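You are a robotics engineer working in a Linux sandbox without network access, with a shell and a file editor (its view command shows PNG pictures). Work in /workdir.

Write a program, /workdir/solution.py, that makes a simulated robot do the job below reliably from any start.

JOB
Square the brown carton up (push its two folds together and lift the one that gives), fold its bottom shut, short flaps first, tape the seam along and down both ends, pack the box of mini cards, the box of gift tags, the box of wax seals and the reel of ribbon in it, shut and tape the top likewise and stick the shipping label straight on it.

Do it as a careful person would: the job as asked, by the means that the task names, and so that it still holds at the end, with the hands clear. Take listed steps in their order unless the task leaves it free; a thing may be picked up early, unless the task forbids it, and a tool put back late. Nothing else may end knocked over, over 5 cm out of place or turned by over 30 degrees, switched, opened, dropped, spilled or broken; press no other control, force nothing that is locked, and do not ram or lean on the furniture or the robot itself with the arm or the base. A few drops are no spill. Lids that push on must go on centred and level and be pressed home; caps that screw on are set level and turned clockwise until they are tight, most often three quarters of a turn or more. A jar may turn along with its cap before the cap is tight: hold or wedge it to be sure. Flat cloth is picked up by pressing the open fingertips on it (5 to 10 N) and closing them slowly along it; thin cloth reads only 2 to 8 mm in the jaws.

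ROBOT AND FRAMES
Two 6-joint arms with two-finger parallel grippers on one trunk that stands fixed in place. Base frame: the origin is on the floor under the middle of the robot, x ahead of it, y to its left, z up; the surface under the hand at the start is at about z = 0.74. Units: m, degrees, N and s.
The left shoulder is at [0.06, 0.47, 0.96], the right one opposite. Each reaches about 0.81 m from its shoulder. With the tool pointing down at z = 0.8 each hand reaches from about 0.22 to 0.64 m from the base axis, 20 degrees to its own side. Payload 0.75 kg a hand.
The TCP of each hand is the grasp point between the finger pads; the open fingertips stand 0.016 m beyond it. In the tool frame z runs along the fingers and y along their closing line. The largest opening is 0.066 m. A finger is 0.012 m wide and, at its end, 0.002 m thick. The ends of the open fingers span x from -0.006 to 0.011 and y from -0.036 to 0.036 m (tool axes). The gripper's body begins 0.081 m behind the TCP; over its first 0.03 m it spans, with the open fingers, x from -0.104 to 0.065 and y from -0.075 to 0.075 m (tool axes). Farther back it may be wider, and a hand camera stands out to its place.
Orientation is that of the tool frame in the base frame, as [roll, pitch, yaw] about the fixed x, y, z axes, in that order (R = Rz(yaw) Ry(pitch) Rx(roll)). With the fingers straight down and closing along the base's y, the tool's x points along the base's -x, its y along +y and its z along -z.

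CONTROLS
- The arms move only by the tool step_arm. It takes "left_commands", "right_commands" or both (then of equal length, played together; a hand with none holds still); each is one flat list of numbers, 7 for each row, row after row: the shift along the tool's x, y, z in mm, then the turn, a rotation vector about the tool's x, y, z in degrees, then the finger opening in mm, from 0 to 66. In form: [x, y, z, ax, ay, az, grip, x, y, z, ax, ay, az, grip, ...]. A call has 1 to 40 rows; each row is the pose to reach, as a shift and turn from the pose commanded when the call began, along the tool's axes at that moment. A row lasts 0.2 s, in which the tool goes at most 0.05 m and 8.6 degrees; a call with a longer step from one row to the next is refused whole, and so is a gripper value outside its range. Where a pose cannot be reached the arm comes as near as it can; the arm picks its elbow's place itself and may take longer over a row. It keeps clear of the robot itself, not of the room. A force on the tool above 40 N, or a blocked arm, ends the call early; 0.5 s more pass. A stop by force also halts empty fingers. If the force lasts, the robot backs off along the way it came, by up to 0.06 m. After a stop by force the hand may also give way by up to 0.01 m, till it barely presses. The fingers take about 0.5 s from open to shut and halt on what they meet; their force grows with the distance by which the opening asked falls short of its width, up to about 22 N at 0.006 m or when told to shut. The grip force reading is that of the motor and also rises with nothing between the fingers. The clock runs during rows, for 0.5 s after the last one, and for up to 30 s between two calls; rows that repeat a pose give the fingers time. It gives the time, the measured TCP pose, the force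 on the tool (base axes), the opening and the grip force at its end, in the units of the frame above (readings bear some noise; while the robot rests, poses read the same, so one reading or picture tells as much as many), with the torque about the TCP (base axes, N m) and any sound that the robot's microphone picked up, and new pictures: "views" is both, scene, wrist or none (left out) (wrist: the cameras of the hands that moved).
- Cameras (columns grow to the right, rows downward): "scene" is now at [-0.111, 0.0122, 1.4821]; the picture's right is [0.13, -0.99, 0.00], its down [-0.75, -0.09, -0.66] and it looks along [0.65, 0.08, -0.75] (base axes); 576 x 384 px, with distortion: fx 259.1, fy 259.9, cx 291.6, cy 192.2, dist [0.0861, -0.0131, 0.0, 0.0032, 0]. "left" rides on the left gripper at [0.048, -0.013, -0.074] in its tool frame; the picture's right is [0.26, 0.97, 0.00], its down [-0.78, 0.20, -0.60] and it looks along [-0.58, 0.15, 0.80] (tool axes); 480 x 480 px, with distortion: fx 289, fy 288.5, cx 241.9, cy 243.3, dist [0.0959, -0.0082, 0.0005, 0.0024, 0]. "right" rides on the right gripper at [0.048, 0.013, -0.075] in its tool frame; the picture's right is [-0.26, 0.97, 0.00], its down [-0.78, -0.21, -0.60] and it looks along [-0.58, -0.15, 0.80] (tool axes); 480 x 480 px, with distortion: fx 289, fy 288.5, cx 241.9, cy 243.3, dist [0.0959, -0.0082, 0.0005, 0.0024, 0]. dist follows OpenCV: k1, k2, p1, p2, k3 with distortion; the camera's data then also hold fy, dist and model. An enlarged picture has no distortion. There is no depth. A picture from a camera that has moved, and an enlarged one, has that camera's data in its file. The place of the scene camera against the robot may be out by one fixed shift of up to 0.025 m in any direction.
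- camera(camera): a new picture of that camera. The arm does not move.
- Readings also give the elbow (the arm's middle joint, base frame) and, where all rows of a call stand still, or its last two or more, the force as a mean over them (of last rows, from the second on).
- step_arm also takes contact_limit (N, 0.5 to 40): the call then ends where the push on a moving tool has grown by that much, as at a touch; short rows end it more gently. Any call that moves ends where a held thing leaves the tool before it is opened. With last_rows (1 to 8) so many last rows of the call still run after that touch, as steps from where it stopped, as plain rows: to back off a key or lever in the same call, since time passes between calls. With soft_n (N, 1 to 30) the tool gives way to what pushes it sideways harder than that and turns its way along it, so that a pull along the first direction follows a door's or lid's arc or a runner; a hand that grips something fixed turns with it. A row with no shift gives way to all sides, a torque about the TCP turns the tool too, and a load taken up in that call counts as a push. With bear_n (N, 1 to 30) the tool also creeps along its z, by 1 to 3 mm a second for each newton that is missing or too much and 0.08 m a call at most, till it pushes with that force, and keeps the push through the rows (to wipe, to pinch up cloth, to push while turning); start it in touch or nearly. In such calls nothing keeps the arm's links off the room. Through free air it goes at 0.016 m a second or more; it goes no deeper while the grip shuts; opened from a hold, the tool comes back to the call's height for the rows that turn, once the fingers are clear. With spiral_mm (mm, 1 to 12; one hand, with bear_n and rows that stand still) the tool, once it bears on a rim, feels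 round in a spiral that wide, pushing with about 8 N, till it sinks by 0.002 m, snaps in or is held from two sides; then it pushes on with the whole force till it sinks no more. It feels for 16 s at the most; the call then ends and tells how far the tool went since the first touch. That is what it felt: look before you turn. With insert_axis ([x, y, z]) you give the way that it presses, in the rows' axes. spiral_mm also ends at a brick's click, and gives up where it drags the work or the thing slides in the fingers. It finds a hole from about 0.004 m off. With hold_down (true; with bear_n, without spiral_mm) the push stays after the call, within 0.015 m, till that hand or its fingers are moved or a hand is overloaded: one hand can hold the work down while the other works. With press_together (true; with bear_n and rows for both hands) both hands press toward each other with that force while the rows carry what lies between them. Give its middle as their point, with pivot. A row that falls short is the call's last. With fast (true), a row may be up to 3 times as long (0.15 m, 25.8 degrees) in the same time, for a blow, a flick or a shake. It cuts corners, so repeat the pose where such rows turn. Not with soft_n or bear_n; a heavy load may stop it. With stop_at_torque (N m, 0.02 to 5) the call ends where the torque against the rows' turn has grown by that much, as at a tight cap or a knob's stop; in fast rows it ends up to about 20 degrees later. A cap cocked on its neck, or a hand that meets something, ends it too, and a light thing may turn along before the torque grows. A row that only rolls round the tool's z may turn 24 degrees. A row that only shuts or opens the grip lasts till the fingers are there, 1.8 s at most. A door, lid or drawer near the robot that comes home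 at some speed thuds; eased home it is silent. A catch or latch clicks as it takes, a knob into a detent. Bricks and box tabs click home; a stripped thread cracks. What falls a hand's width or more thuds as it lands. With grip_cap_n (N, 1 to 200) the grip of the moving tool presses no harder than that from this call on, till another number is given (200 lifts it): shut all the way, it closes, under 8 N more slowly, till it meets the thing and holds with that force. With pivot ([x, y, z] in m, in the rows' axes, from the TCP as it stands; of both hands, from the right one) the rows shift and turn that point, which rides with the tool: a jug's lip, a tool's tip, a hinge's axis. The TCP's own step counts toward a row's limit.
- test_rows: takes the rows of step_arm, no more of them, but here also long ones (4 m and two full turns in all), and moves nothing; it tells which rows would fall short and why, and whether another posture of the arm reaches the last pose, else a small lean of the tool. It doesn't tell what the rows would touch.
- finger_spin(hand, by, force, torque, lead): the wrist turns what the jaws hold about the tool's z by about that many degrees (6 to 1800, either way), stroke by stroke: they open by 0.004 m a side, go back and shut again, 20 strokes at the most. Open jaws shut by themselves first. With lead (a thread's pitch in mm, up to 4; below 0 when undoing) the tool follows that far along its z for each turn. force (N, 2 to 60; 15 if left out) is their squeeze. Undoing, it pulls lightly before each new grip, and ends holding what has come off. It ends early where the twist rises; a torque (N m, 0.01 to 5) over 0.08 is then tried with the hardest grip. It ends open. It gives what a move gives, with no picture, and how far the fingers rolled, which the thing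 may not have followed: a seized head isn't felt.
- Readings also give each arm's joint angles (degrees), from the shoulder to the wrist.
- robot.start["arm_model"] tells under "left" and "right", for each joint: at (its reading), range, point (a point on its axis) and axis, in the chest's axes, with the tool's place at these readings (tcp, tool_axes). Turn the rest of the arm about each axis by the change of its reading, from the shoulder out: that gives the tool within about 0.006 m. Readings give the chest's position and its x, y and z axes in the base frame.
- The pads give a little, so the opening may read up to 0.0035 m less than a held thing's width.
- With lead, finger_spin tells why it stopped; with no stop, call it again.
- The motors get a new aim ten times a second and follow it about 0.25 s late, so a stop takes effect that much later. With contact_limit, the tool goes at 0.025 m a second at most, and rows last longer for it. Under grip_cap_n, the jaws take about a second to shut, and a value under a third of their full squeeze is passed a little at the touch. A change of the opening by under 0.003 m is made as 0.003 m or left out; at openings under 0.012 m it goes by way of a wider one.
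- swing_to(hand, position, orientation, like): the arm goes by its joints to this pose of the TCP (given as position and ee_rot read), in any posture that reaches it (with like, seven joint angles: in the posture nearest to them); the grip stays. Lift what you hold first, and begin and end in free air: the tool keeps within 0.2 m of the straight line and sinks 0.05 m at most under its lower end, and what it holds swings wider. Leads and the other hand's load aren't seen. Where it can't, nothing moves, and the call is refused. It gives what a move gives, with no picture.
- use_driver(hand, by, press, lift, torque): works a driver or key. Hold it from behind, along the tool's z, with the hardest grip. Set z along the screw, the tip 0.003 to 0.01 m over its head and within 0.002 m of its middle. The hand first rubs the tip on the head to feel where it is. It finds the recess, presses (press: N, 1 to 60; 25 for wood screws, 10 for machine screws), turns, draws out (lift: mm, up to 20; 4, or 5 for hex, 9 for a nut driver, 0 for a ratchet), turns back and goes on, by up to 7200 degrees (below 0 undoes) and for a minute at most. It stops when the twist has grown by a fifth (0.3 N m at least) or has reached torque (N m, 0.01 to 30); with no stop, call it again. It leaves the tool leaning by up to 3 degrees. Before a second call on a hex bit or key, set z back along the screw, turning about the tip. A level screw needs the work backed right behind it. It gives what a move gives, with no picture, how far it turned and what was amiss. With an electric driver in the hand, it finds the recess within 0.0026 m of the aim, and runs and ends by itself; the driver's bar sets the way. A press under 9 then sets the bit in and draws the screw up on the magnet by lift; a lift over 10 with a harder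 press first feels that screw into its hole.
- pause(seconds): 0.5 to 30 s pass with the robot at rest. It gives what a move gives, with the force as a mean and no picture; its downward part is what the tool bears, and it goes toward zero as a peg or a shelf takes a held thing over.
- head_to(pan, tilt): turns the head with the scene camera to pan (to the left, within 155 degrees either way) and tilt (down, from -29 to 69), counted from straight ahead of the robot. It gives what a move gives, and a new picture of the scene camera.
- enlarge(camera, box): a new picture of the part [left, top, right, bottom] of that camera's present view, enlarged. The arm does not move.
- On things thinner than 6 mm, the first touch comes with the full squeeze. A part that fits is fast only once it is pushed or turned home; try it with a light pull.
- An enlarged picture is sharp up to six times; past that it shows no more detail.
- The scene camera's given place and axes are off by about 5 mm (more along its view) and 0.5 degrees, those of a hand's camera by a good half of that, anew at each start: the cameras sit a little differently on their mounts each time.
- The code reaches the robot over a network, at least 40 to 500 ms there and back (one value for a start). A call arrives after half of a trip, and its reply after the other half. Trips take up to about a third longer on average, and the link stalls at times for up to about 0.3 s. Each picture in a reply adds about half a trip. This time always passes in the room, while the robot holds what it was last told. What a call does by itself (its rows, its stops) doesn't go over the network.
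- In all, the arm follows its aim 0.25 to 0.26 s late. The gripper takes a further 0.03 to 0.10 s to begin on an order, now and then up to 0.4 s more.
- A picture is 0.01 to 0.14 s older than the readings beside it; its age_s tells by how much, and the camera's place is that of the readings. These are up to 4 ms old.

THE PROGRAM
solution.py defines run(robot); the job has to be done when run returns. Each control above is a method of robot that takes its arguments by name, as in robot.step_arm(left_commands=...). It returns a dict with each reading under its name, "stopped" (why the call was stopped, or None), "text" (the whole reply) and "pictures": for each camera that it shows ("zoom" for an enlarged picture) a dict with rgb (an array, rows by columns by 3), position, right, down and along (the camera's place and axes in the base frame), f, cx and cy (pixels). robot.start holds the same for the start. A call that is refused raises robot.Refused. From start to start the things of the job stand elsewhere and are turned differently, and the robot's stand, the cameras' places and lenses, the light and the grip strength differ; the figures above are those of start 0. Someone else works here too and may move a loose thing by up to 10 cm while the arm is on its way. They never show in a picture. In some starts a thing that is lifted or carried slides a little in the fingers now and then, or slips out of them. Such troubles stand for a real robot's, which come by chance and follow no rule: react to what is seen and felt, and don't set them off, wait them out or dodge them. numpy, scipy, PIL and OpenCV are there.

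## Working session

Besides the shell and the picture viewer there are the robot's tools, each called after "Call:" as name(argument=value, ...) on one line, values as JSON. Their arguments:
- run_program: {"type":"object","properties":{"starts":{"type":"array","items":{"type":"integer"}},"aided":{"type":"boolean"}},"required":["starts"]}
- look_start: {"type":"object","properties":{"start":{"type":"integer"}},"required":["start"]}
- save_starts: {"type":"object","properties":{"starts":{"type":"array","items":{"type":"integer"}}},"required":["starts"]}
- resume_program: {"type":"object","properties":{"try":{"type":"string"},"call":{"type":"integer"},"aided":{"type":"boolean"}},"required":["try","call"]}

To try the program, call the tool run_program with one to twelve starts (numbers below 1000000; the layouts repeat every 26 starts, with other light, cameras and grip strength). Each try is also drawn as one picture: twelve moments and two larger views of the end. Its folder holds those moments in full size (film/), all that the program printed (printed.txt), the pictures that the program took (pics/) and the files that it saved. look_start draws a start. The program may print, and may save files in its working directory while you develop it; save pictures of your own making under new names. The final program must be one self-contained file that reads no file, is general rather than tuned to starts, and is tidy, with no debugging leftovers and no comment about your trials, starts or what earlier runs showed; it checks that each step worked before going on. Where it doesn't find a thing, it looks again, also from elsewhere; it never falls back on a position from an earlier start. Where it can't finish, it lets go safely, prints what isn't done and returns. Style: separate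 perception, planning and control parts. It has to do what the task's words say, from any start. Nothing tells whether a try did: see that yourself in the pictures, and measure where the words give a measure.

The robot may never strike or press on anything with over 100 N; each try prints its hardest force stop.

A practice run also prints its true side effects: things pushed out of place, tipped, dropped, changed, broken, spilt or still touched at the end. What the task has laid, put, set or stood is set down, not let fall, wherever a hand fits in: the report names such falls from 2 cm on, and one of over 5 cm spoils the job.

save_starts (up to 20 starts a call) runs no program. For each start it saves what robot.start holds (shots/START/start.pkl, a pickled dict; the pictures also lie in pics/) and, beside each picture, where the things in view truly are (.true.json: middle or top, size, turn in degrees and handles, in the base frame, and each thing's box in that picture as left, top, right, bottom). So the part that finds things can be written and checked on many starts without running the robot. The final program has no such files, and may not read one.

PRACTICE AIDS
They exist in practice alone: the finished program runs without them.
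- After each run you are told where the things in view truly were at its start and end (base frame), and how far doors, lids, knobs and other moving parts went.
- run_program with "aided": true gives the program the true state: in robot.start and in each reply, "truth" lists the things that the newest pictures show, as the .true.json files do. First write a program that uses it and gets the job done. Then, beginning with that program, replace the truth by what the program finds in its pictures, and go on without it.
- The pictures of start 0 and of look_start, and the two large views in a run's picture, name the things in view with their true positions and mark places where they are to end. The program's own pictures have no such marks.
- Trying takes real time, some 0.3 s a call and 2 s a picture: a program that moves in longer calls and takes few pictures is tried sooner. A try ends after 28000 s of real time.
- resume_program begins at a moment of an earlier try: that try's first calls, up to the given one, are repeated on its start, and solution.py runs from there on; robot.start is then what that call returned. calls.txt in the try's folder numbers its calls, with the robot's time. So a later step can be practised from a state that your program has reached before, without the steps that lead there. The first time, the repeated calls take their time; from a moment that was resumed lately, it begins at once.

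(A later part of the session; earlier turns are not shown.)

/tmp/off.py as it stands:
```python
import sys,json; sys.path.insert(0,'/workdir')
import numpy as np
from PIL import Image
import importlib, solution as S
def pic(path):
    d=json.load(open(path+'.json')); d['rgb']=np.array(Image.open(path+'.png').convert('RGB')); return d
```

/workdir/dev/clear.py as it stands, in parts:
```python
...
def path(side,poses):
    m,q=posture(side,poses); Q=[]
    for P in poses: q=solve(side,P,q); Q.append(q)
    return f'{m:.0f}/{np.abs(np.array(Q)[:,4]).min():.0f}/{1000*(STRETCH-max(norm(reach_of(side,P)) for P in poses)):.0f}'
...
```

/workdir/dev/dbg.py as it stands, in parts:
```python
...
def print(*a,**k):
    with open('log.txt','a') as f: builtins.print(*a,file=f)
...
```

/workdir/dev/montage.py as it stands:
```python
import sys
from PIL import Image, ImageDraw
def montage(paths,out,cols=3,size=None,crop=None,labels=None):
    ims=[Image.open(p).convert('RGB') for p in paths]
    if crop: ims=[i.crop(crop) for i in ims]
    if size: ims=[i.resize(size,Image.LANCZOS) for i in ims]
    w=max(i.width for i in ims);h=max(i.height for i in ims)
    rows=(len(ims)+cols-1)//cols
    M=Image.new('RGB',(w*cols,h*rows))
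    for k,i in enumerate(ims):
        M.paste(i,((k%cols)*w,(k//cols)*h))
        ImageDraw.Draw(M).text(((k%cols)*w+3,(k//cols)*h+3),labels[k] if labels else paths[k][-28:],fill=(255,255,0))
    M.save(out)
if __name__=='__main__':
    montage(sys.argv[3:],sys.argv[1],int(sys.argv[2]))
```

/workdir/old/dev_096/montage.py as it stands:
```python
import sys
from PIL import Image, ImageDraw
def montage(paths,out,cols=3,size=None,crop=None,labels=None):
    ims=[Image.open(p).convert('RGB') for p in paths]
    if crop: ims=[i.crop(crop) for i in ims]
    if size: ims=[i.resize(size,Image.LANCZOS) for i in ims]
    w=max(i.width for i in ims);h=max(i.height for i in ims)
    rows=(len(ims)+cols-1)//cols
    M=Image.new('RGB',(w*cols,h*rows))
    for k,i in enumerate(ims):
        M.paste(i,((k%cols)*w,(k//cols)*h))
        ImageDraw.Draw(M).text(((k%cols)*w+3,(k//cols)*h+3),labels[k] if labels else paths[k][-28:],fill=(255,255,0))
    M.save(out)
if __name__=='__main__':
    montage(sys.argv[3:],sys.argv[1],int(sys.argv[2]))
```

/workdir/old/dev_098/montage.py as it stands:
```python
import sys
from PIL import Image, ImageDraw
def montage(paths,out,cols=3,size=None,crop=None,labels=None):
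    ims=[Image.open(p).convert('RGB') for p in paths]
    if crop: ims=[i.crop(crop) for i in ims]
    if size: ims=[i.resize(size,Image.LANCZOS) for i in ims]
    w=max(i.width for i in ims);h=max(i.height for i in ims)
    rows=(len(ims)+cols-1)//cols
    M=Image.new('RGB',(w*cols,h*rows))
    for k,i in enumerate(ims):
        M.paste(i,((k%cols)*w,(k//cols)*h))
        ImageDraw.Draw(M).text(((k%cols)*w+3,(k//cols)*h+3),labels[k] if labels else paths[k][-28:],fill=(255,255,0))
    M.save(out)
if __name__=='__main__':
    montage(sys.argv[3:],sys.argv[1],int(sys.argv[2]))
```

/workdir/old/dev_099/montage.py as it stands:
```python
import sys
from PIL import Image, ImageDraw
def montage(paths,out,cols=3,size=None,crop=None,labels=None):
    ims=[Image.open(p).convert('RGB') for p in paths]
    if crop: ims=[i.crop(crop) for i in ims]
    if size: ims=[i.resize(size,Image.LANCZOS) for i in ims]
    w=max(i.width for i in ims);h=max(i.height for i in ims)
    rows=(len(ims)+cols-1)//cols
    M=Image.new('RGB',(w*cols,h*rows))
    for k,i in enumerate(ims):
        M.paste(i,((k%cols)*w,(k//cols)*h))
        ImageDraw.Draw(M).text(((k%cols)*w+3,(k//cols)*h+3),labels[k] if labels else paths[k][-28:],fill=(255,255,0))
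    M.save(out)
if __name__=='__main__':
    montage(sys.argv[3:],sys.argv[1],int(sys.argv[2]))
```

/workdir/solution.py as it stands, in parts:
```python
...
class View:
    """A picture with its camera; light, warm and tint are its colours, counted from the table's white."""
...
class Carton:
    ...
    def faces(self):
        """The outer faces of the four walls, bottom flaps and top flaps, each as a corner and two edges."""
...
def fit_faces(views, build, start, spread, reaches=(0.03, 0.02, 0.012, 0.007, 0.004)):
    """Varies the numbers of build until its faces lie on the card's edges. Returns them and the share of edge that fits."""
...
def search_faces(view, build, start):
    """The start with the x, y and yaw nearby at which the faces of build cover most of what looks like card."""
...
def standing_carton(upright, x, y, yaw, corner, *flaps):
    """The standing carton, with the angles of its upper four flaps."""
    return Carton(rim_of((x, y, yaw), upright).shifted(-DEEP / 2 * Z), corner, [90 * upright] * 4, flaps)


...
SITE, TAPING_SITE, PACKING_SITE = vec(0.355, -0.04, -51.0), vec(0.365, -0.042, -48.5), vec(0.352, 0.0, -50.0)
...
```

View /workdir/out/a.png

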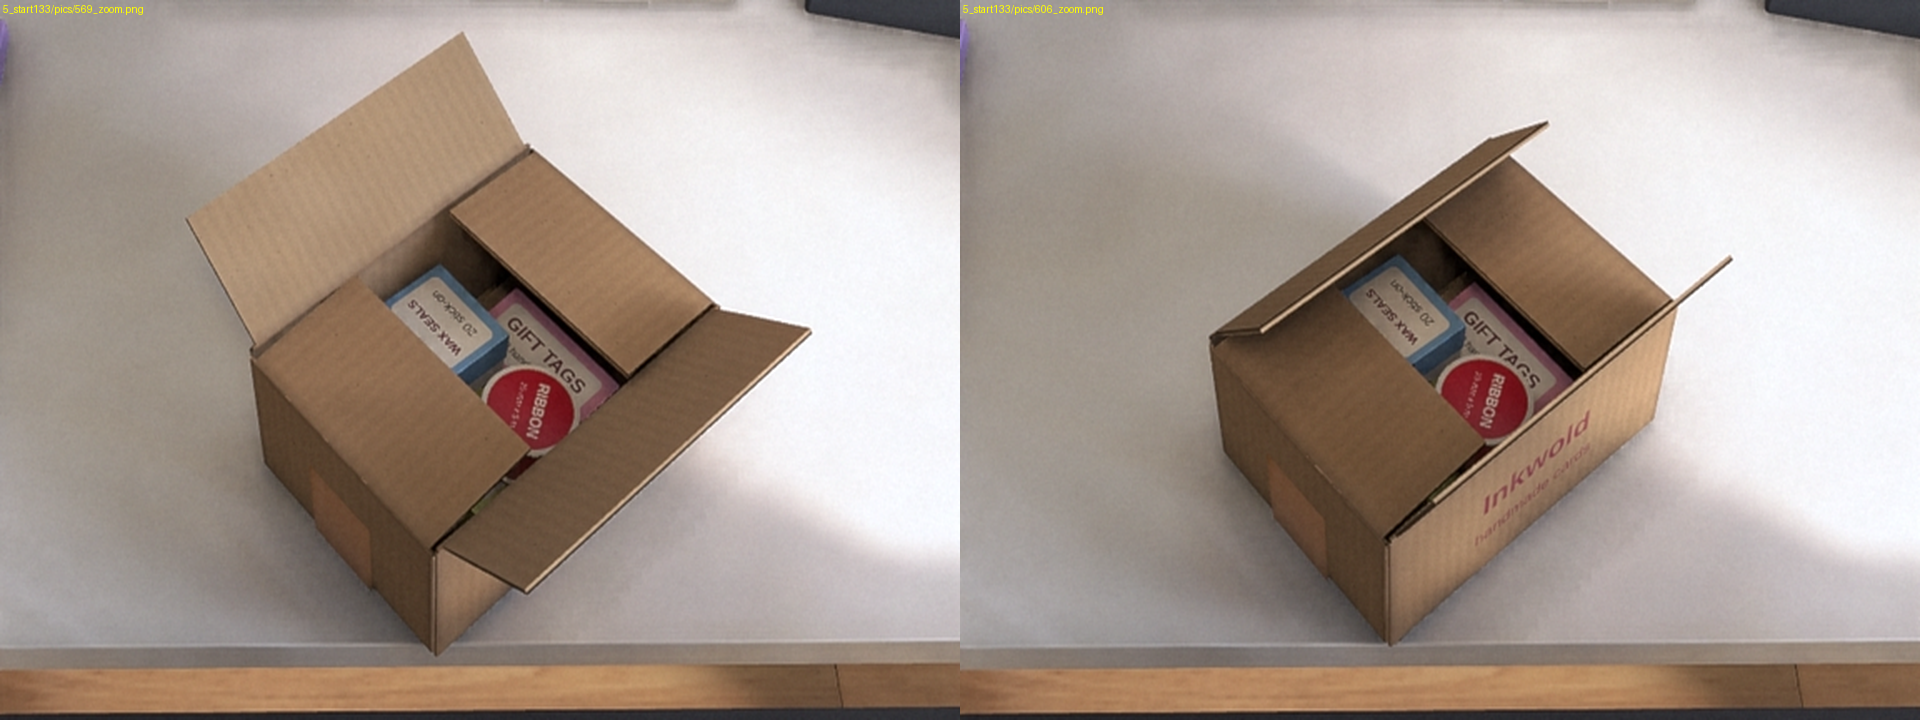

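View /workdir/out/b.png

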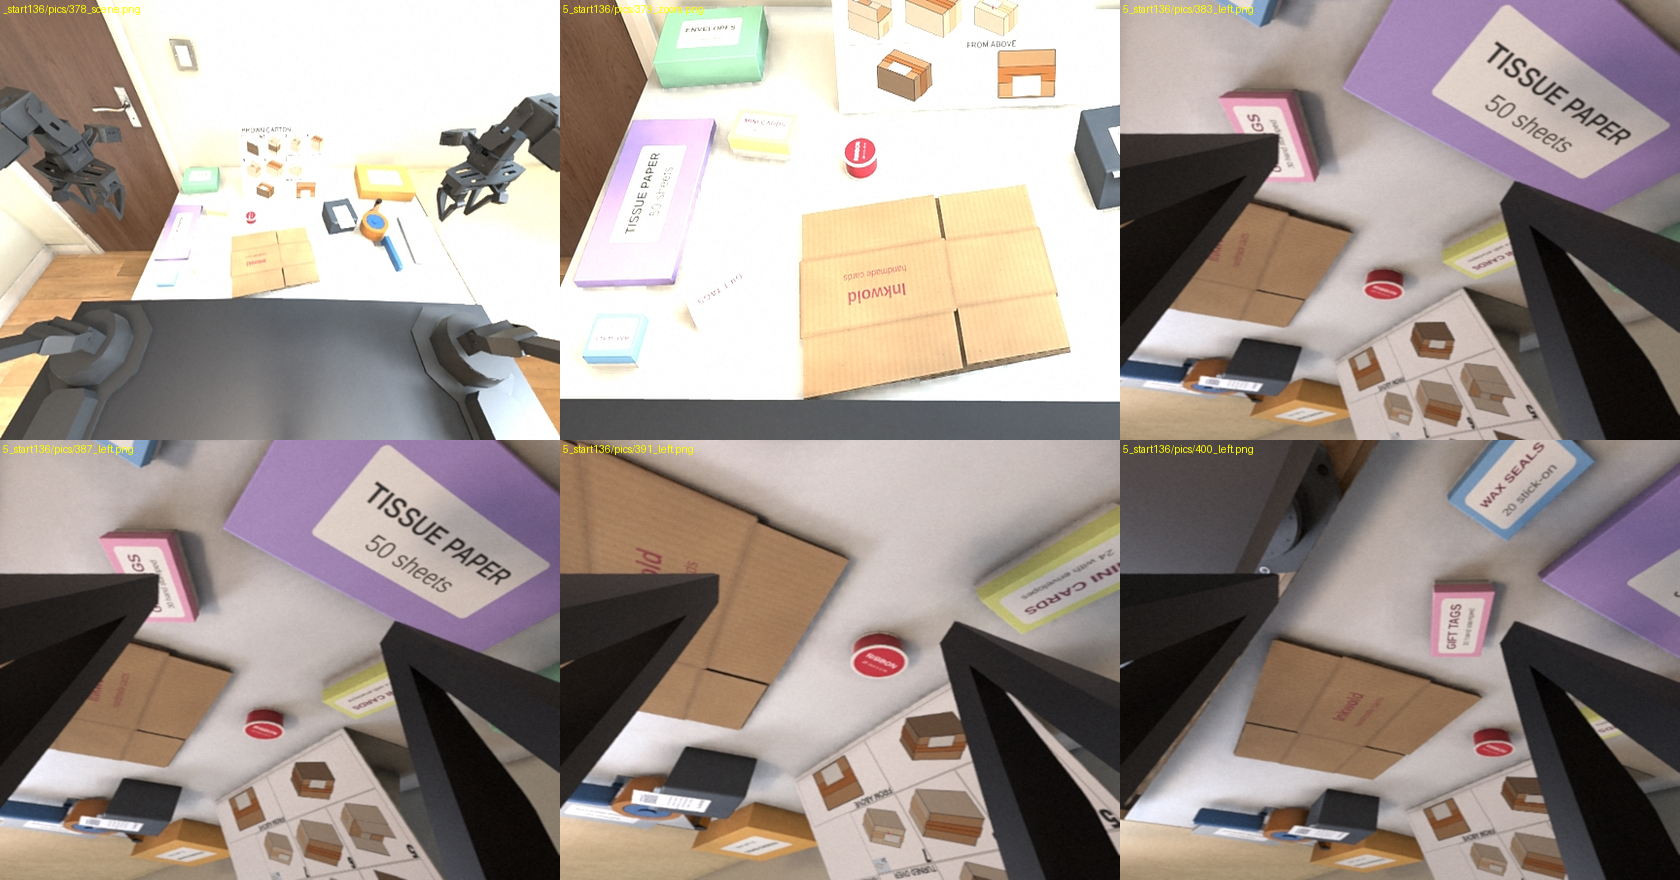

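```bash
cd /workdir; python3 - <<'E'
import glob,re
for f in sorted(glob.glob('runs/09[689]_start*/log.txt')):
    o=[]; L=[l for l in open(f) if (' lying ' in l or ' standing ' in l) and 'TRUE' in l]
    last=max([i for i,l in enumerate(L) if ' lying ' in l] or [0])
    for l in L[last:last+9]:
        t=l.split('TRUE')[1].split(); v=re.findall(r'\[([^\]]*)\]',l)[1].split(',')[1]
        o.append(f"{float(v):5.1f}/{t[3] if len(t)>3 else '  - '}")
    n135=sum(1 for l in L if ' lying ' in l and float(re.findall(r'\[([^\]]*)\]',l)[1].split(',')[1])>125)
    print(f[5:17],n135,' '.join(o))
E
```

```text
096_start56/ 2  90.1/91.0  90.6/89.6  90.5/89.6  91.1/89.5  91.4/89.1  91.7/88.8  91.7/88.8  92.8/87.8  92.1/87.6
096_start57/ 2  91.1/91.6  90.3/89.3  90.2/89.3  90.8/89.1  90.7/89.4  91.2/88.6  91.2/88.6  92.3/87.4  92.2/87.4
096_start58/ 2  91.9/91.4  91.2/88.7  91.2/88.7  91.8/88.6  91.4/89.0  90.7/89.5  90.6/89.5  92.2/88.8  91.4/88.8
096_start59/ 2  91.5/91.1  91.6/88.1  91.4/88.1  92.1/88.0  91.3/88.8  91.1/89.0  91.2/89.0  91.7/88.3  91.0/88.3
096_start60/ 2  90.2/90.9  89.5/89.8  89.5/89.8  90.6/89.6  91.6/88.5  92.0/87.9  91.9/87.9  91.6/87.2  91.8/87.2
096_start61/ 2  90.1/91.1  90.0/89.5  89.9/89.5  91.7/88.6  93.2/87.2  92.8/87.6  92.7/87.6  92.9/87.4  91.9/87.4
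096_start62/ 2  90.6/91.1  90.4/89.1  90.3/89.1  91.9/88.6  92.9/87.1  91.6/88.7  91.7/88.7  91.0/89.2  91.0/89.2
096_start63/ 2  90.3/91.3  90.2/89.8  90.1/89.8  92.0/88.7  91.3/89.1  91.2/89.1  91.2/89.1  91.3/87.8  92.3/87.8
096_start64/ 2  91.2/91.8  89.6/89.9  89.5/89.9  90.3/89.8  90.7/89.3  91.8/88.4  91.8/88.4  92.8/87.2  92.4/87.2
096_start65/ 2  90.8/  -   90.2/89.7  90.2/89.7  90.9/89.4  91.6/88.3  92.0/88.1  92.1/88.1  91.2/87.2  92.1/87.2
098_start66/ 2  90.2/91.0  90.1/89.9  90.0/89.9  91.3/89.2  93.6/87.1  91.9/88.3  91.9/88.3  92.9/87.4  92.6/87.4
098_start67/ 2  90.9/91.8  90.8/89.5  90.6/89.5  91.4/89.3  91.5/89.1  92.0/88.6  91.9/88.6  93.8/87.5  92.7/87.5
098_start68/ 2  90.7/91.6  90.4/89.5  90.5/89.5  92.2/88.3  91.8/88.2  91.6/88.8  91.6/88.8  91.8/87.8  91.9/87.8
098_start69/ 2  90.6/90.9  90.6/89.5  90.5/89.5  91.3/89.4  91.7/88.8  92.3/88.0  92.6/88.0  93.0/87.3  92.7/87.3
098_start70/ 2  89.7/91.3  89.8/89.9  90.2/89.9  91.4/89.1  91.3/88.9  90.0/90.0  90.0/90.0  89.4/89.6  90.8/89.4
098_start71/ 2  91.0/91.0  90.4/89.0  90.3/89.0  91.1/88.9  91.5/88.1  91.2/88.4  91.3/88.4  92.5/87.2  91.6/87.2
098_start72/ 2  90.8/91.4  91.0/88.6  91.0/88.6  92.7/87.4  91.9/88.1  92.4/87.9  92.4/87.9  93.1/87.4  92.1/87.4
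098_start73/ 2  91.8/91.4  89.7/89.8  89.6/89.8  90.5/89.4  90.7/89.1  90.8/  -   90.8/  -   91.9/87.8  91.0/87.8
098_start74/ 2  91.7/91.5  91.7/88.3  91.2/88.3  91.8/88.9  91.3/88.9  91.3/88.9  91.3/88.9  92.7/87.7  92.4/87.5
098_start75/ 2  90.7/91.0  91.3/89.2  91.0/89.2  92.1/89.0  91.3/89.2  91.3/89.1  91.4/89.1  93.3/87.3  93.5/87.3
098_start76/ 2  91.3/91.6  90.1/89.9  90.1/89.9  90.8/89.7  90.9/89.4  91.2/89.0  91.2/89.0  93.5/87.2  92.3/87.2
098_start77/ 1  89.9/90.7  90.7/89.5  90.5/89.5  91.8/88.7  91.9/88.6  91.9/88.5  91.9/88.5  93.7/87.2  92.8/87.2
099_start100 2  91.2/91.0  91.8/88.3  91.7/88.3  92.5/88.2  92.0/88.7  92.1/88.4  92.1/88.4  93.5/87.2  93.0/87.2
099_start78/ 2  90.6/91.2  91.4/89.1  91.1/89.1  92.0/89.0  92.0/88.9  92.0/88.6  92.1/88.6  93.3/87.6  92.7/87.6
099_start79/ 2  91.3/91.5  89.8/89.9  89.5/89.9  90.1/89.9  90.7/89.1  91.5/88.4  91.5/88.4  92.9/87.2  91.9/87.2
099_start80/ 2  92.4/91.8  89.3/90.0  89.0/90.0  90.2/89.8  90.2/89.6  91.3/88.5  91.4/88.5  92.8/87.2  91.6/87.2
099_start81/ 2  90.6/90.9  90.0/90.0  90.0/90.0  91.2/89.1  91.9/88.3  91.8/88.4  91.8/88.4  92.8/87.2  92.4/87.2
099_start82/ 2  90.6/91.5  90.2/89.7  90.1/89.7  91.9/88.6  92.1/88.6  92.2/88.3  92.2/88.3  92.7/87.4  92.1/87.3
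099_start83/ 2  90.6/91.2  90.5/88.9  90.5/88.9  91.3/88.9  91.0/89.2  90.6/89.5  90.6/89.5  91.6/88.8  91.1/88.8
099_start84/ 2  91.4/90.9  92.8/87.0  92.7/87.0  93.0/87.3  92.6/87.5  92.2/87.9  92.2/87.9  92.8/87.2  92.4/87.2
099_start85/ 2  91.9/  -   91.0/88.5  90.9/88.5  91.8/88.4  91.7/88.4  91.6/88.5  91.6/88.5  92.6/87.3  92.0/87.2
099_start86/ 2  90.4/91.0  91.1/88.6  90.9/88.6  91.5/88.7  92.1/87.8  91.3/89.1  91.3/89.1  90.3/  -   90.0/90.0
099_start87/ 2  90.5/90.8  89.9/89.4  89.9/89.4  91.0/89.0  93.3/87.1  92.5/87.4  92.5/87.4  92.4/87.3  91.7/87.2
099_start88/ 2  91.0/91.8  89.7/89.8  89.5/89.8  91.1/89.5  93.0/87.5  92.3/88.3  92.2/88.3  92.2/87.4  92.2/87.4
```

```bash
cd /workdir; cat > dev/sheet.py <<'E'
import sys,glob,os
from PIL import Image, ImageDraw
d,a,b=sys.argv[1],int(sys.argv[2]),int(sys.argv[3]); out=sys.argv[4] if len(sys.argv)>4 else 'out/a.png'; cols=int(sys.argv[5]) if len(sys.argv)>5 else 7
ps=[p for p in sorted(glob.glob(f'runs/{d}/pics/*.png')) if a<=int(os.path.basename(p).split('_')[0])<=b and 'scene' not in p]
w=1680//cols; h=w*2//3
M=Image.new('RGB',(w*cols,h*((len(ps)+cols-1)//cols)))
for k,p in enumerate(ps):
    M.paste(Image.open(p).convert('RGB').resize((w,h),Image.LANCZOS),(k%cols*w,k//cols*h)); ImageDraw.Draw(M).text((k%cols*w+3,k//cols*h+3),os.path.basename(p)[:-4],fill=(255,0,0))
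M.save(out); print(len(ps))
E
python3 dev/sheet.py 105_start130 130 520 out/a.png 9; python3 dev/sheet.py 105_start129 60 330 out/b.png 8; grep -n "def find_good" -A22 dev/find.py; grep -n "def find_shape" -A24 dev/find.py;  grep -n "def hue_like" -A8 dev/*.py | head -12
```

```text
60
38
61:def find_good(view, name, near=None):
62-    """The score and the pose of the middle of a good's top. A hand's view of a place near it has less sure colours."""
63-    size, border, hue, strength = GOODS[name]
64-
65-    def coloured(colours):
66-        return hue_like(colours, hue, strength, 19 if near is None else 36)
67-
68-    if name == REEL:
69-        return find_shape(view, TABLE + size[2], coloured, disc(size[0] / 2 - border), border, [0], near)
70-    return find_shape(view, TABLE + size[2], lambda c: -coloured(c), oblong(*(size[:2] - 2 * border)), border,
71-                      np.arange(-90, 90, 6.0), near)
72-
73-
74-def find_label(view, near=None):
75-    """The score and the pose of the white label on its dark feeder, with x pointing from its free end to the other."""
76-    return max((find_shape(view, FEEDER_TOP, lambda c: ramp(np.nan_to_num(c[..., 0], nan=grey), grey - 0.15, grey + 0.15),
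77-                           oblong(0.1, 0.06), 0.016 if near is None else 0.004, np.arange(-50, 51, 5.0), near)
78-                for grey in (-0.4, -0.7, -1.0)), key=lambda f: f[0])
79-
80-
81-def find_stuck_label(view, rim):
82-    """The score and the pose of the label on top of the shut carton."""
83-    turns = yaw_of(rim) + np.arange(-24, 25, 4.0)
52:def find_shape(view, z, likeness, shape, ring, turns, near=None):
53-    """A coarse search of the table, or of the place near, and a fine one."""
54-    area = {} if near is None else dict(middle=near[:2], half=(0.17, 0.17))
55-    grid, colours = ground_map(view, z, 0.002, **area)
56-    _, pose = best_match(grid, likeness(colours), shape, ring, turns)
57-    grid, colours = ground_map(view, z, 0.0007, pose.p[:2], (0.075, 0.075))
58-    return best_match(grid, likeness(colours), shape, ring, yaw_of(pose) + np.arange(-4, 4.1, 1.0) if len(turns) > 1 else turns)
59-
60-
61-def find_good(view, name, near=None):
62-    """The score and the pose of the middle of a good's top. A hand's view of a place near it has less sure colours."""
63-    size, border, hue, strength = GOODS[name]
64-
65-    def coloured(colours):
66-        return hue_like(colours, hue, strength, 19 if near is None else 36)
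67-
68-    if name == REEL:
69-        return find_shape(view, TABLE + size[2], coloured, disc(size[0] / 2 - border), border, [0], near)
70-    return find_shape(view, TABLE + size[2], lambda c: -coloured(c), oblong(*(size[:2] - 2 * border)), border,
71-                      np.arange(-90, 90, 6.0), near)
72-
73-
74-def find_label(view, near=None):
75-    """The score and the pose of the white label on its dark feeder, with x pointing from its free end to the other."""
76-    return max((find_shape(view, FEEDER_TOP, lambda c: ramp(np.nan_to_num(c[..., 0], nan=grey), grey - 0.15, grey + 0.15),
dev/camera.py:62:def hue_like(colours, hue, strength, within=19):
dev/camera.py-63-    """How much each colour is near this hue (degrees; red-brown 0, green 90, blue 180) and at least about this strong."""
dev/camera.py-64-    light, warm, tint = np.moveaxis(np.nan_to_num(colours), -1, 0)
dev/camera.py-65-    off = np.abs(wrap(np.degrees(np.arctan2(1.155 * tint, warm)) - hue))
dev/camera.py-66-    return ramp(np.hypot(warm, 1.155 * tint), 0.5 * strength, 1.5 * strength) * ramp(off - within, 5, -5) * ramp(light, -2.2, -1.8)
dev/camera.py-67-
dev/camera.py-68-
```

View /workdir/out/a.png

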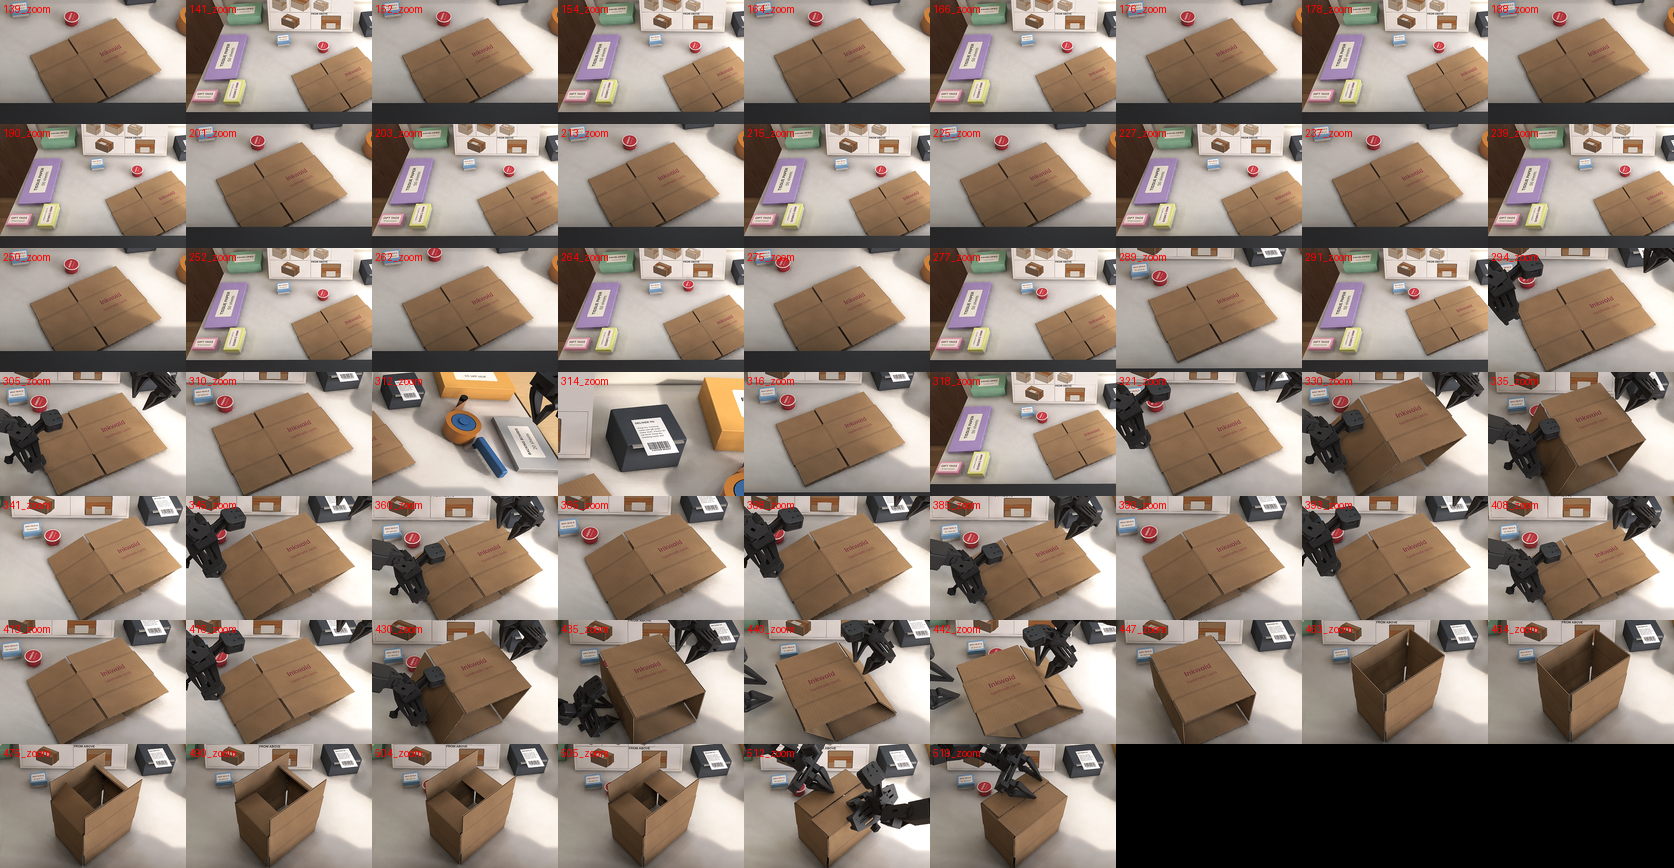

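View /workdir/out/b.png

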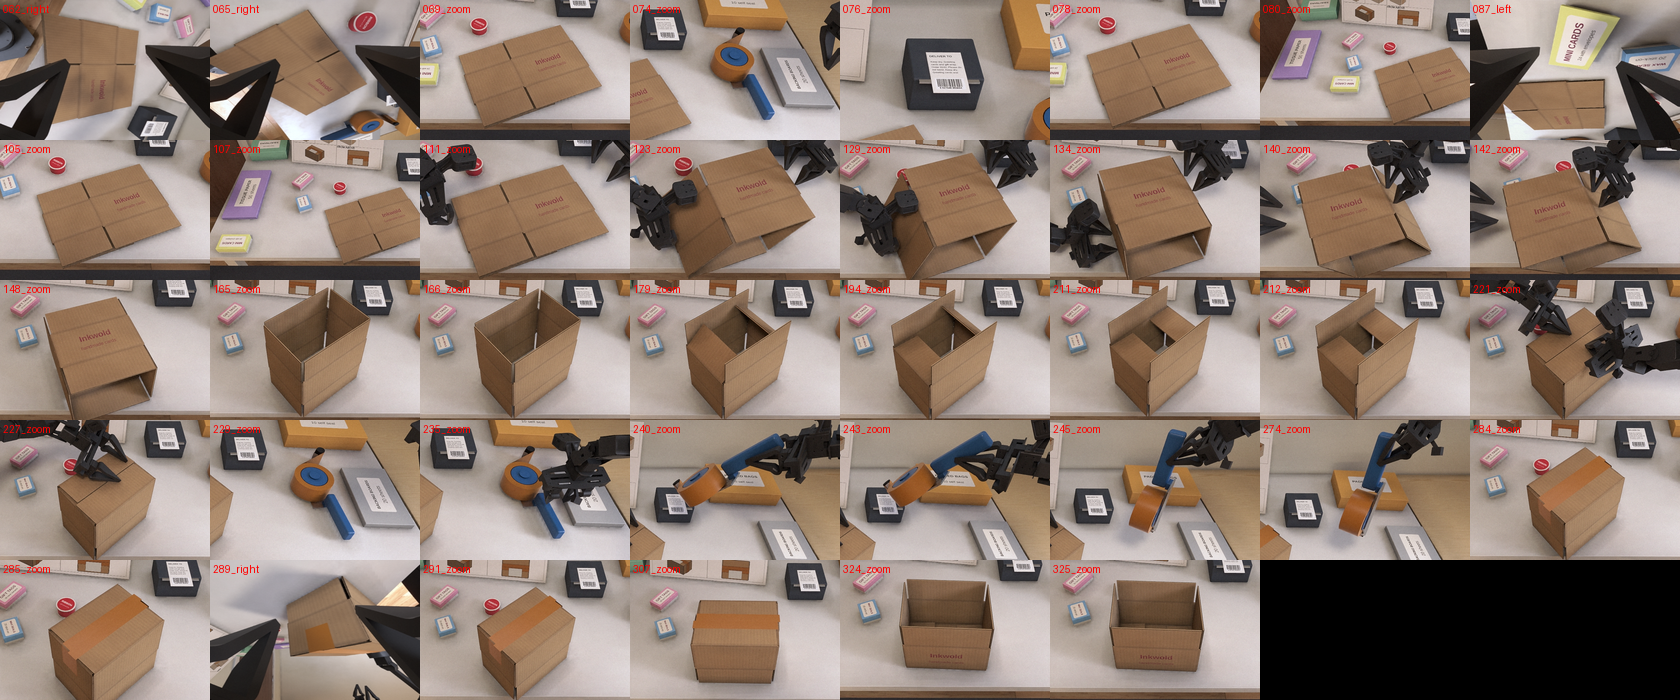

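```bash
cd /workdir; python3 dev/sheet.py 105_start130 780 920 out/a.png 5; python3 dev/sheet.py 105_start129 330 680 out/b.png 7
```

```text
21
54
```

View /workdir/out/a.png

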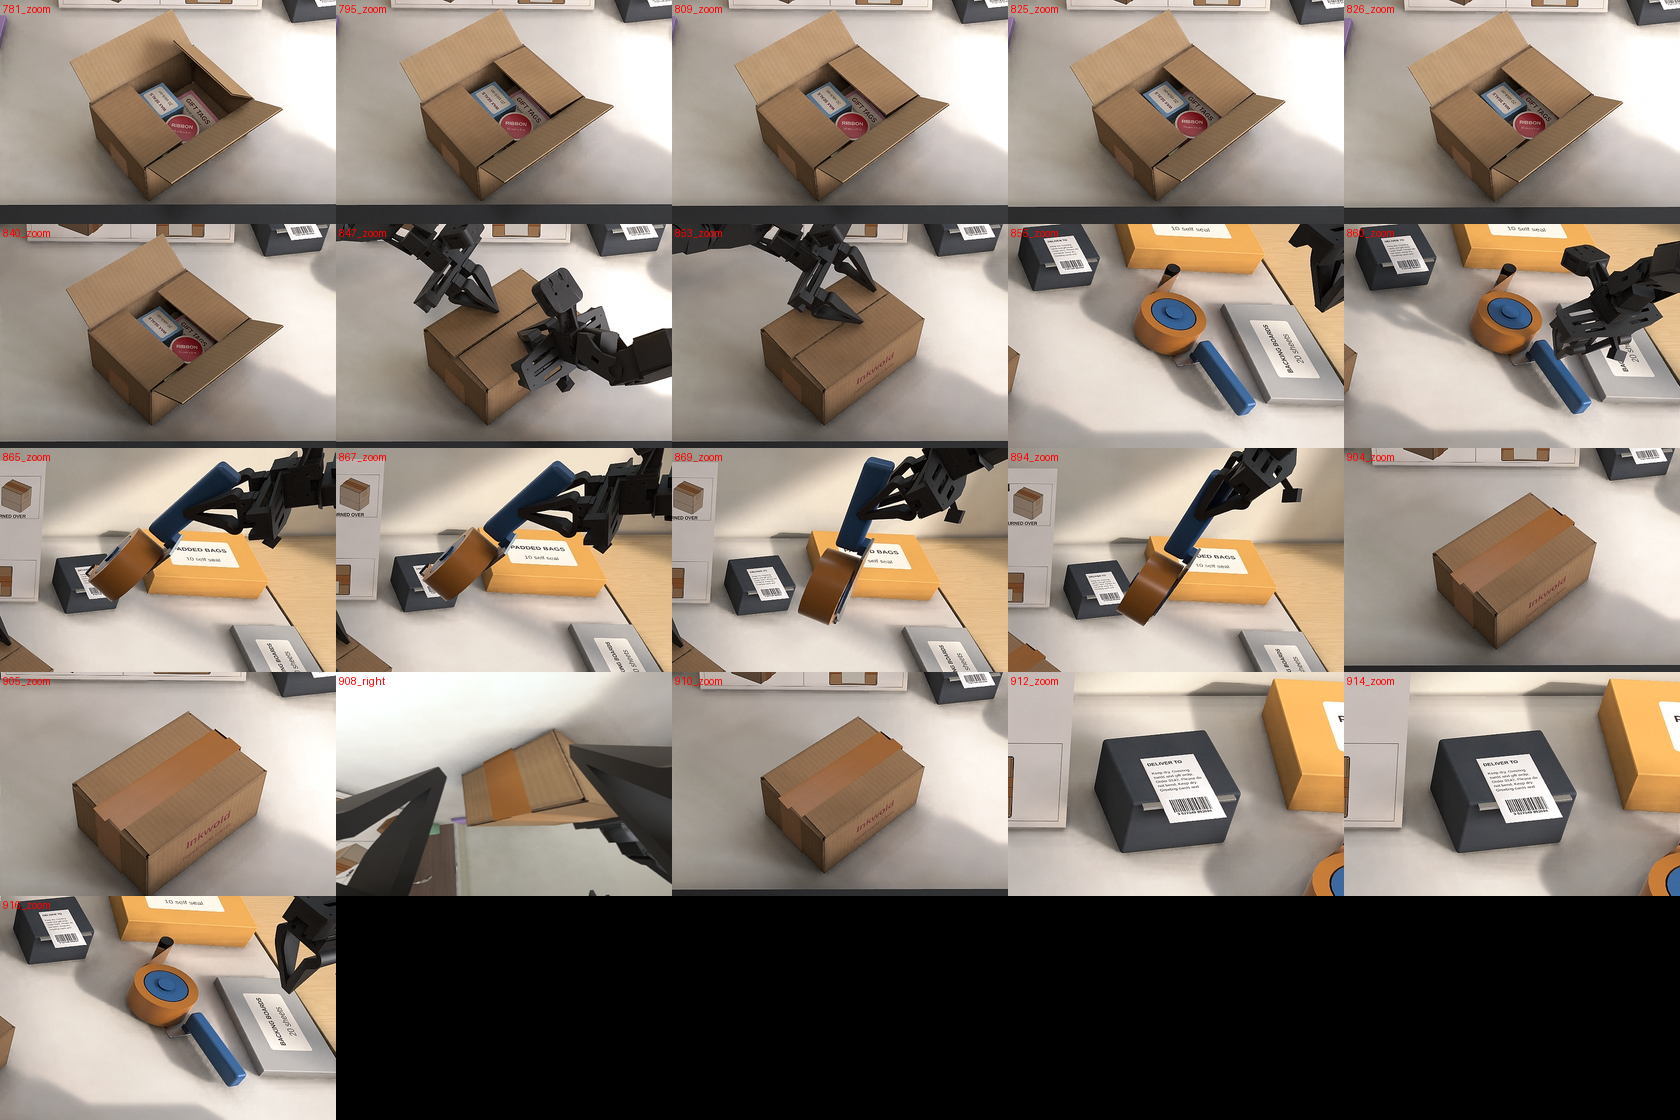

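View /workdir/out/b.png

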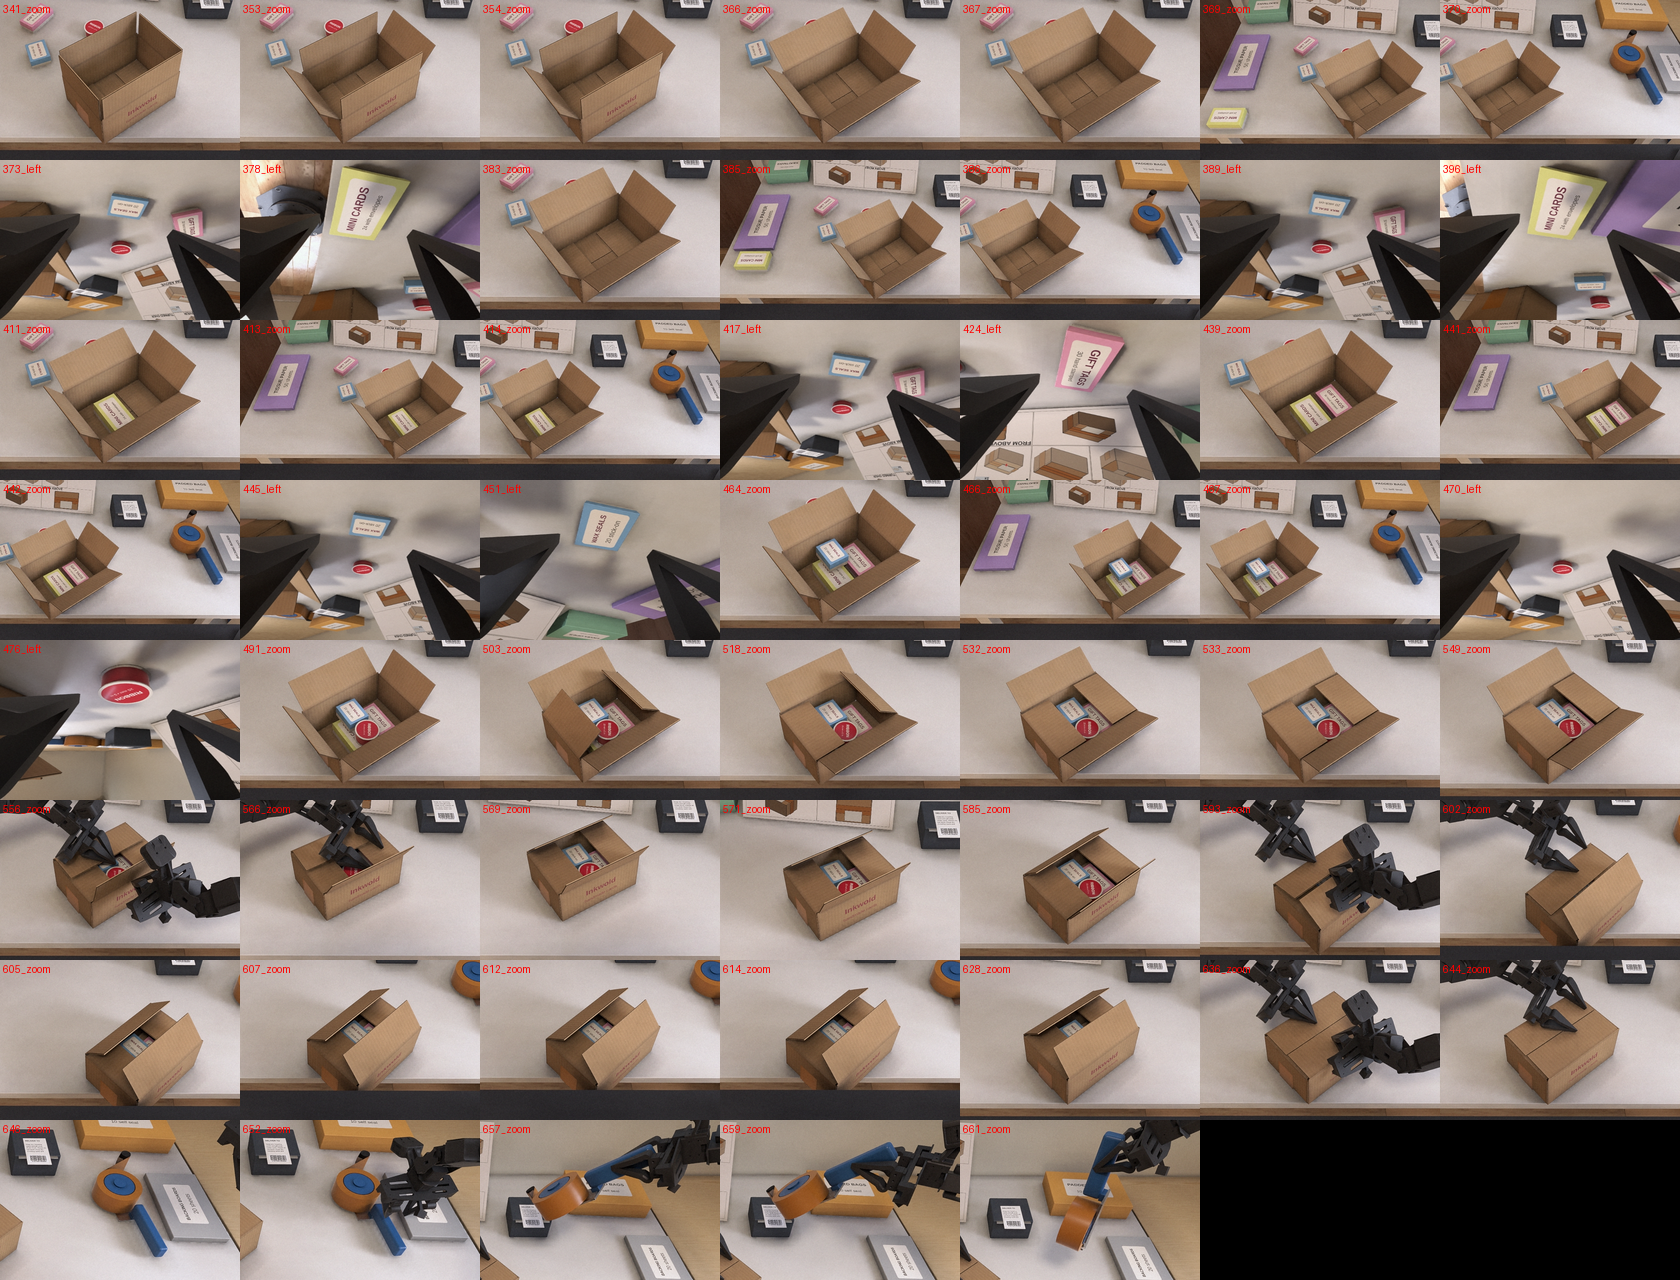

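```bash
cd /workdir; cat > /tmp/t6.py <<'E'
exec(open('/tmp/off.py').read())
from solution import *
import glob,os,sys
from multiprocessing import Pool
m={'step_arm':'s','swing_to':'W','enlarge':'e','head_to':'H','camera':'c','pause':'p','test_rows':'t'}
def one(d):
    L=[l.split() for l in open(d+'/calls.txt')]; s=''.join(m[l[3]] for l in L)
    ps=[p[:-4] for p in sorted(glob.glob(d+'/pics/*_zoom.png'))]
    es=[i for i,c in enumerate(s) if c=='e']
    if len(es)!=len(ps): return d,'mismatch',len(es),len(ps)
    pauses=[i for i,c in enumerate(s) if c=='p' and 11.5<float(L[i][1])-float(L[i-1][1])<14.5]
    out=[]
    for k,i in enumerate(pauses):
        j=next(n for n,e in enumerate(es) if e>i); v=View(pic(ps[j])); up=k>=2
        best=None
        for far in (46,80,92):
            st=(*(PACKING_SITE if up else SITE),90,-55*up,far,-55*up,92)
            if up: st=list(st); st[:3]=search_faces(v,lambda x:standing_carton(up,*x).faces(),np.array(st))[:3] if 0 else st[:3]
            x,sh=fit_faces([v],lambda x:standing_carton(up,*x).faces(),st,(0.015,0.015,6,5,10,10,10,10))
            if best is None or sh>best[1]: best=x,sh
        x,sh=best
        if k%2 or k>2: out.append(f'{os.path.basename(ps[j])[:3]}: c{x[3]:.1f} far{x[5]:.0f} near{x[7]:.0f} ({sh:.2f})')
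    return d[-12:],' | '.join(out)
for r in Pool(4).map(one,sorted(glob.glob('/workdir/runs/10[45]_start*')),1): print(*r)
E
time python3 /tmp/t6.py; python3 - <<'E'
import sys; sys.path.insert(0,'dev')
from montage import montage
R='runs/105_start'
montage([R+'130/pics/781_zoom.png',R+'130/pics/825_zoom.png',R+'129/pics/439_zoom.png',R+'129/pics/532_zoom.png',R+'129/pics/585_zoom.png',R+'129/pics/593_zoom.png'],'out/a.png',3,size=(660,440))
E
```

```text
104_start116 200: c92.0 far91 near94 (0.82) | 532: c86.9 far88 near92 (0.76)
104_start117 233: c92.5 far89 near95 (0.78) | 511: c87.5 far91 near90 (0.70)
104_start118 237: c92.5 far90 near97 (0.74) | 552: c86.9 far83 near89 (0.78)
104_start119 228: c91.3 far93 near96 (0.81) | 507: c90.4 far82 near88 (0.73)
104_start120 258: c91.9 far89 near94 (0.79) | 562: c87.4 far87 near92 (0.70)
104_start121 246: c90.4 far91 near95 (0.75) | 534: c86.5 far87 near95 (0.82)
104_start122 235: c89.8 far92 near95 (0.78) | 531: c87.1 far88 near90 (0.70)
104_start123 198: c90.9 far88 near95 (0.79)
104_start124 225: c92.8 far88 near94 (0.82) | 509: c87.5 far90 near90 (0.77)
104_start125 248: c92.0 far88 near96 (0.81) | 534: c87.1 far89 near92 (0.78)
104_start126 220: c91.0 far90 near97 (0.85) | 498: c87.2 far90 near90 (0.79)
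104_start127 273: c92.0 far89 near97 (0.86) | 551: c87.4 far89 near89 (0.75)
105_start128 242: c90.3 far87 near93 (0.67) | 556: c89.7 far85 near92 (0.70)
105_start129 211: c93.1 far91 near97 (0.83) | 532: c87.3 far82 near90 (0.74)
105_start130 504: c91.4 far87 near93 (0.66) | 795: c87.3 far78 near90 (0.76) | 809: c87.3 far80 near90 (0.76) | 825: c87.1 far88 near90 (0.74)
105_start131 260: c90.5 far91 near92 (0.78) | 564: c88.5 far87 near93 (0.79)
105_start132 267: c92.7 far91 near94 (0.83) | 541: c88.5 far86 near89 (0.70)
105_start133 257: c92.5 far89 near96 (0.75) | 552: c88.2 far83 near89 (0.70)
105_start134 349: c93.1 far88 near96 (0.78) | 651: c87.8 far88 near89 (0.76)
105_start135 248: c91.9 far88 near94 (0.85) | 543: c90.5 far88 near90 (0.81)
105_start136 
105_start137 245: c90.9 far88 near94 (0.82) | 528: c87.1 far89 near92 (0.78)
105_start138 245: c89.8 far84 near92 (0.78) | 537: c86.7 far85 near96 (0.70)
105_start139 227: c90.7 far91 near96 (0.80) | 523: c86.8 far86 near92 (0.81)
real	0m20.097s
user	0m38.439s
sys	0m0.436s
```

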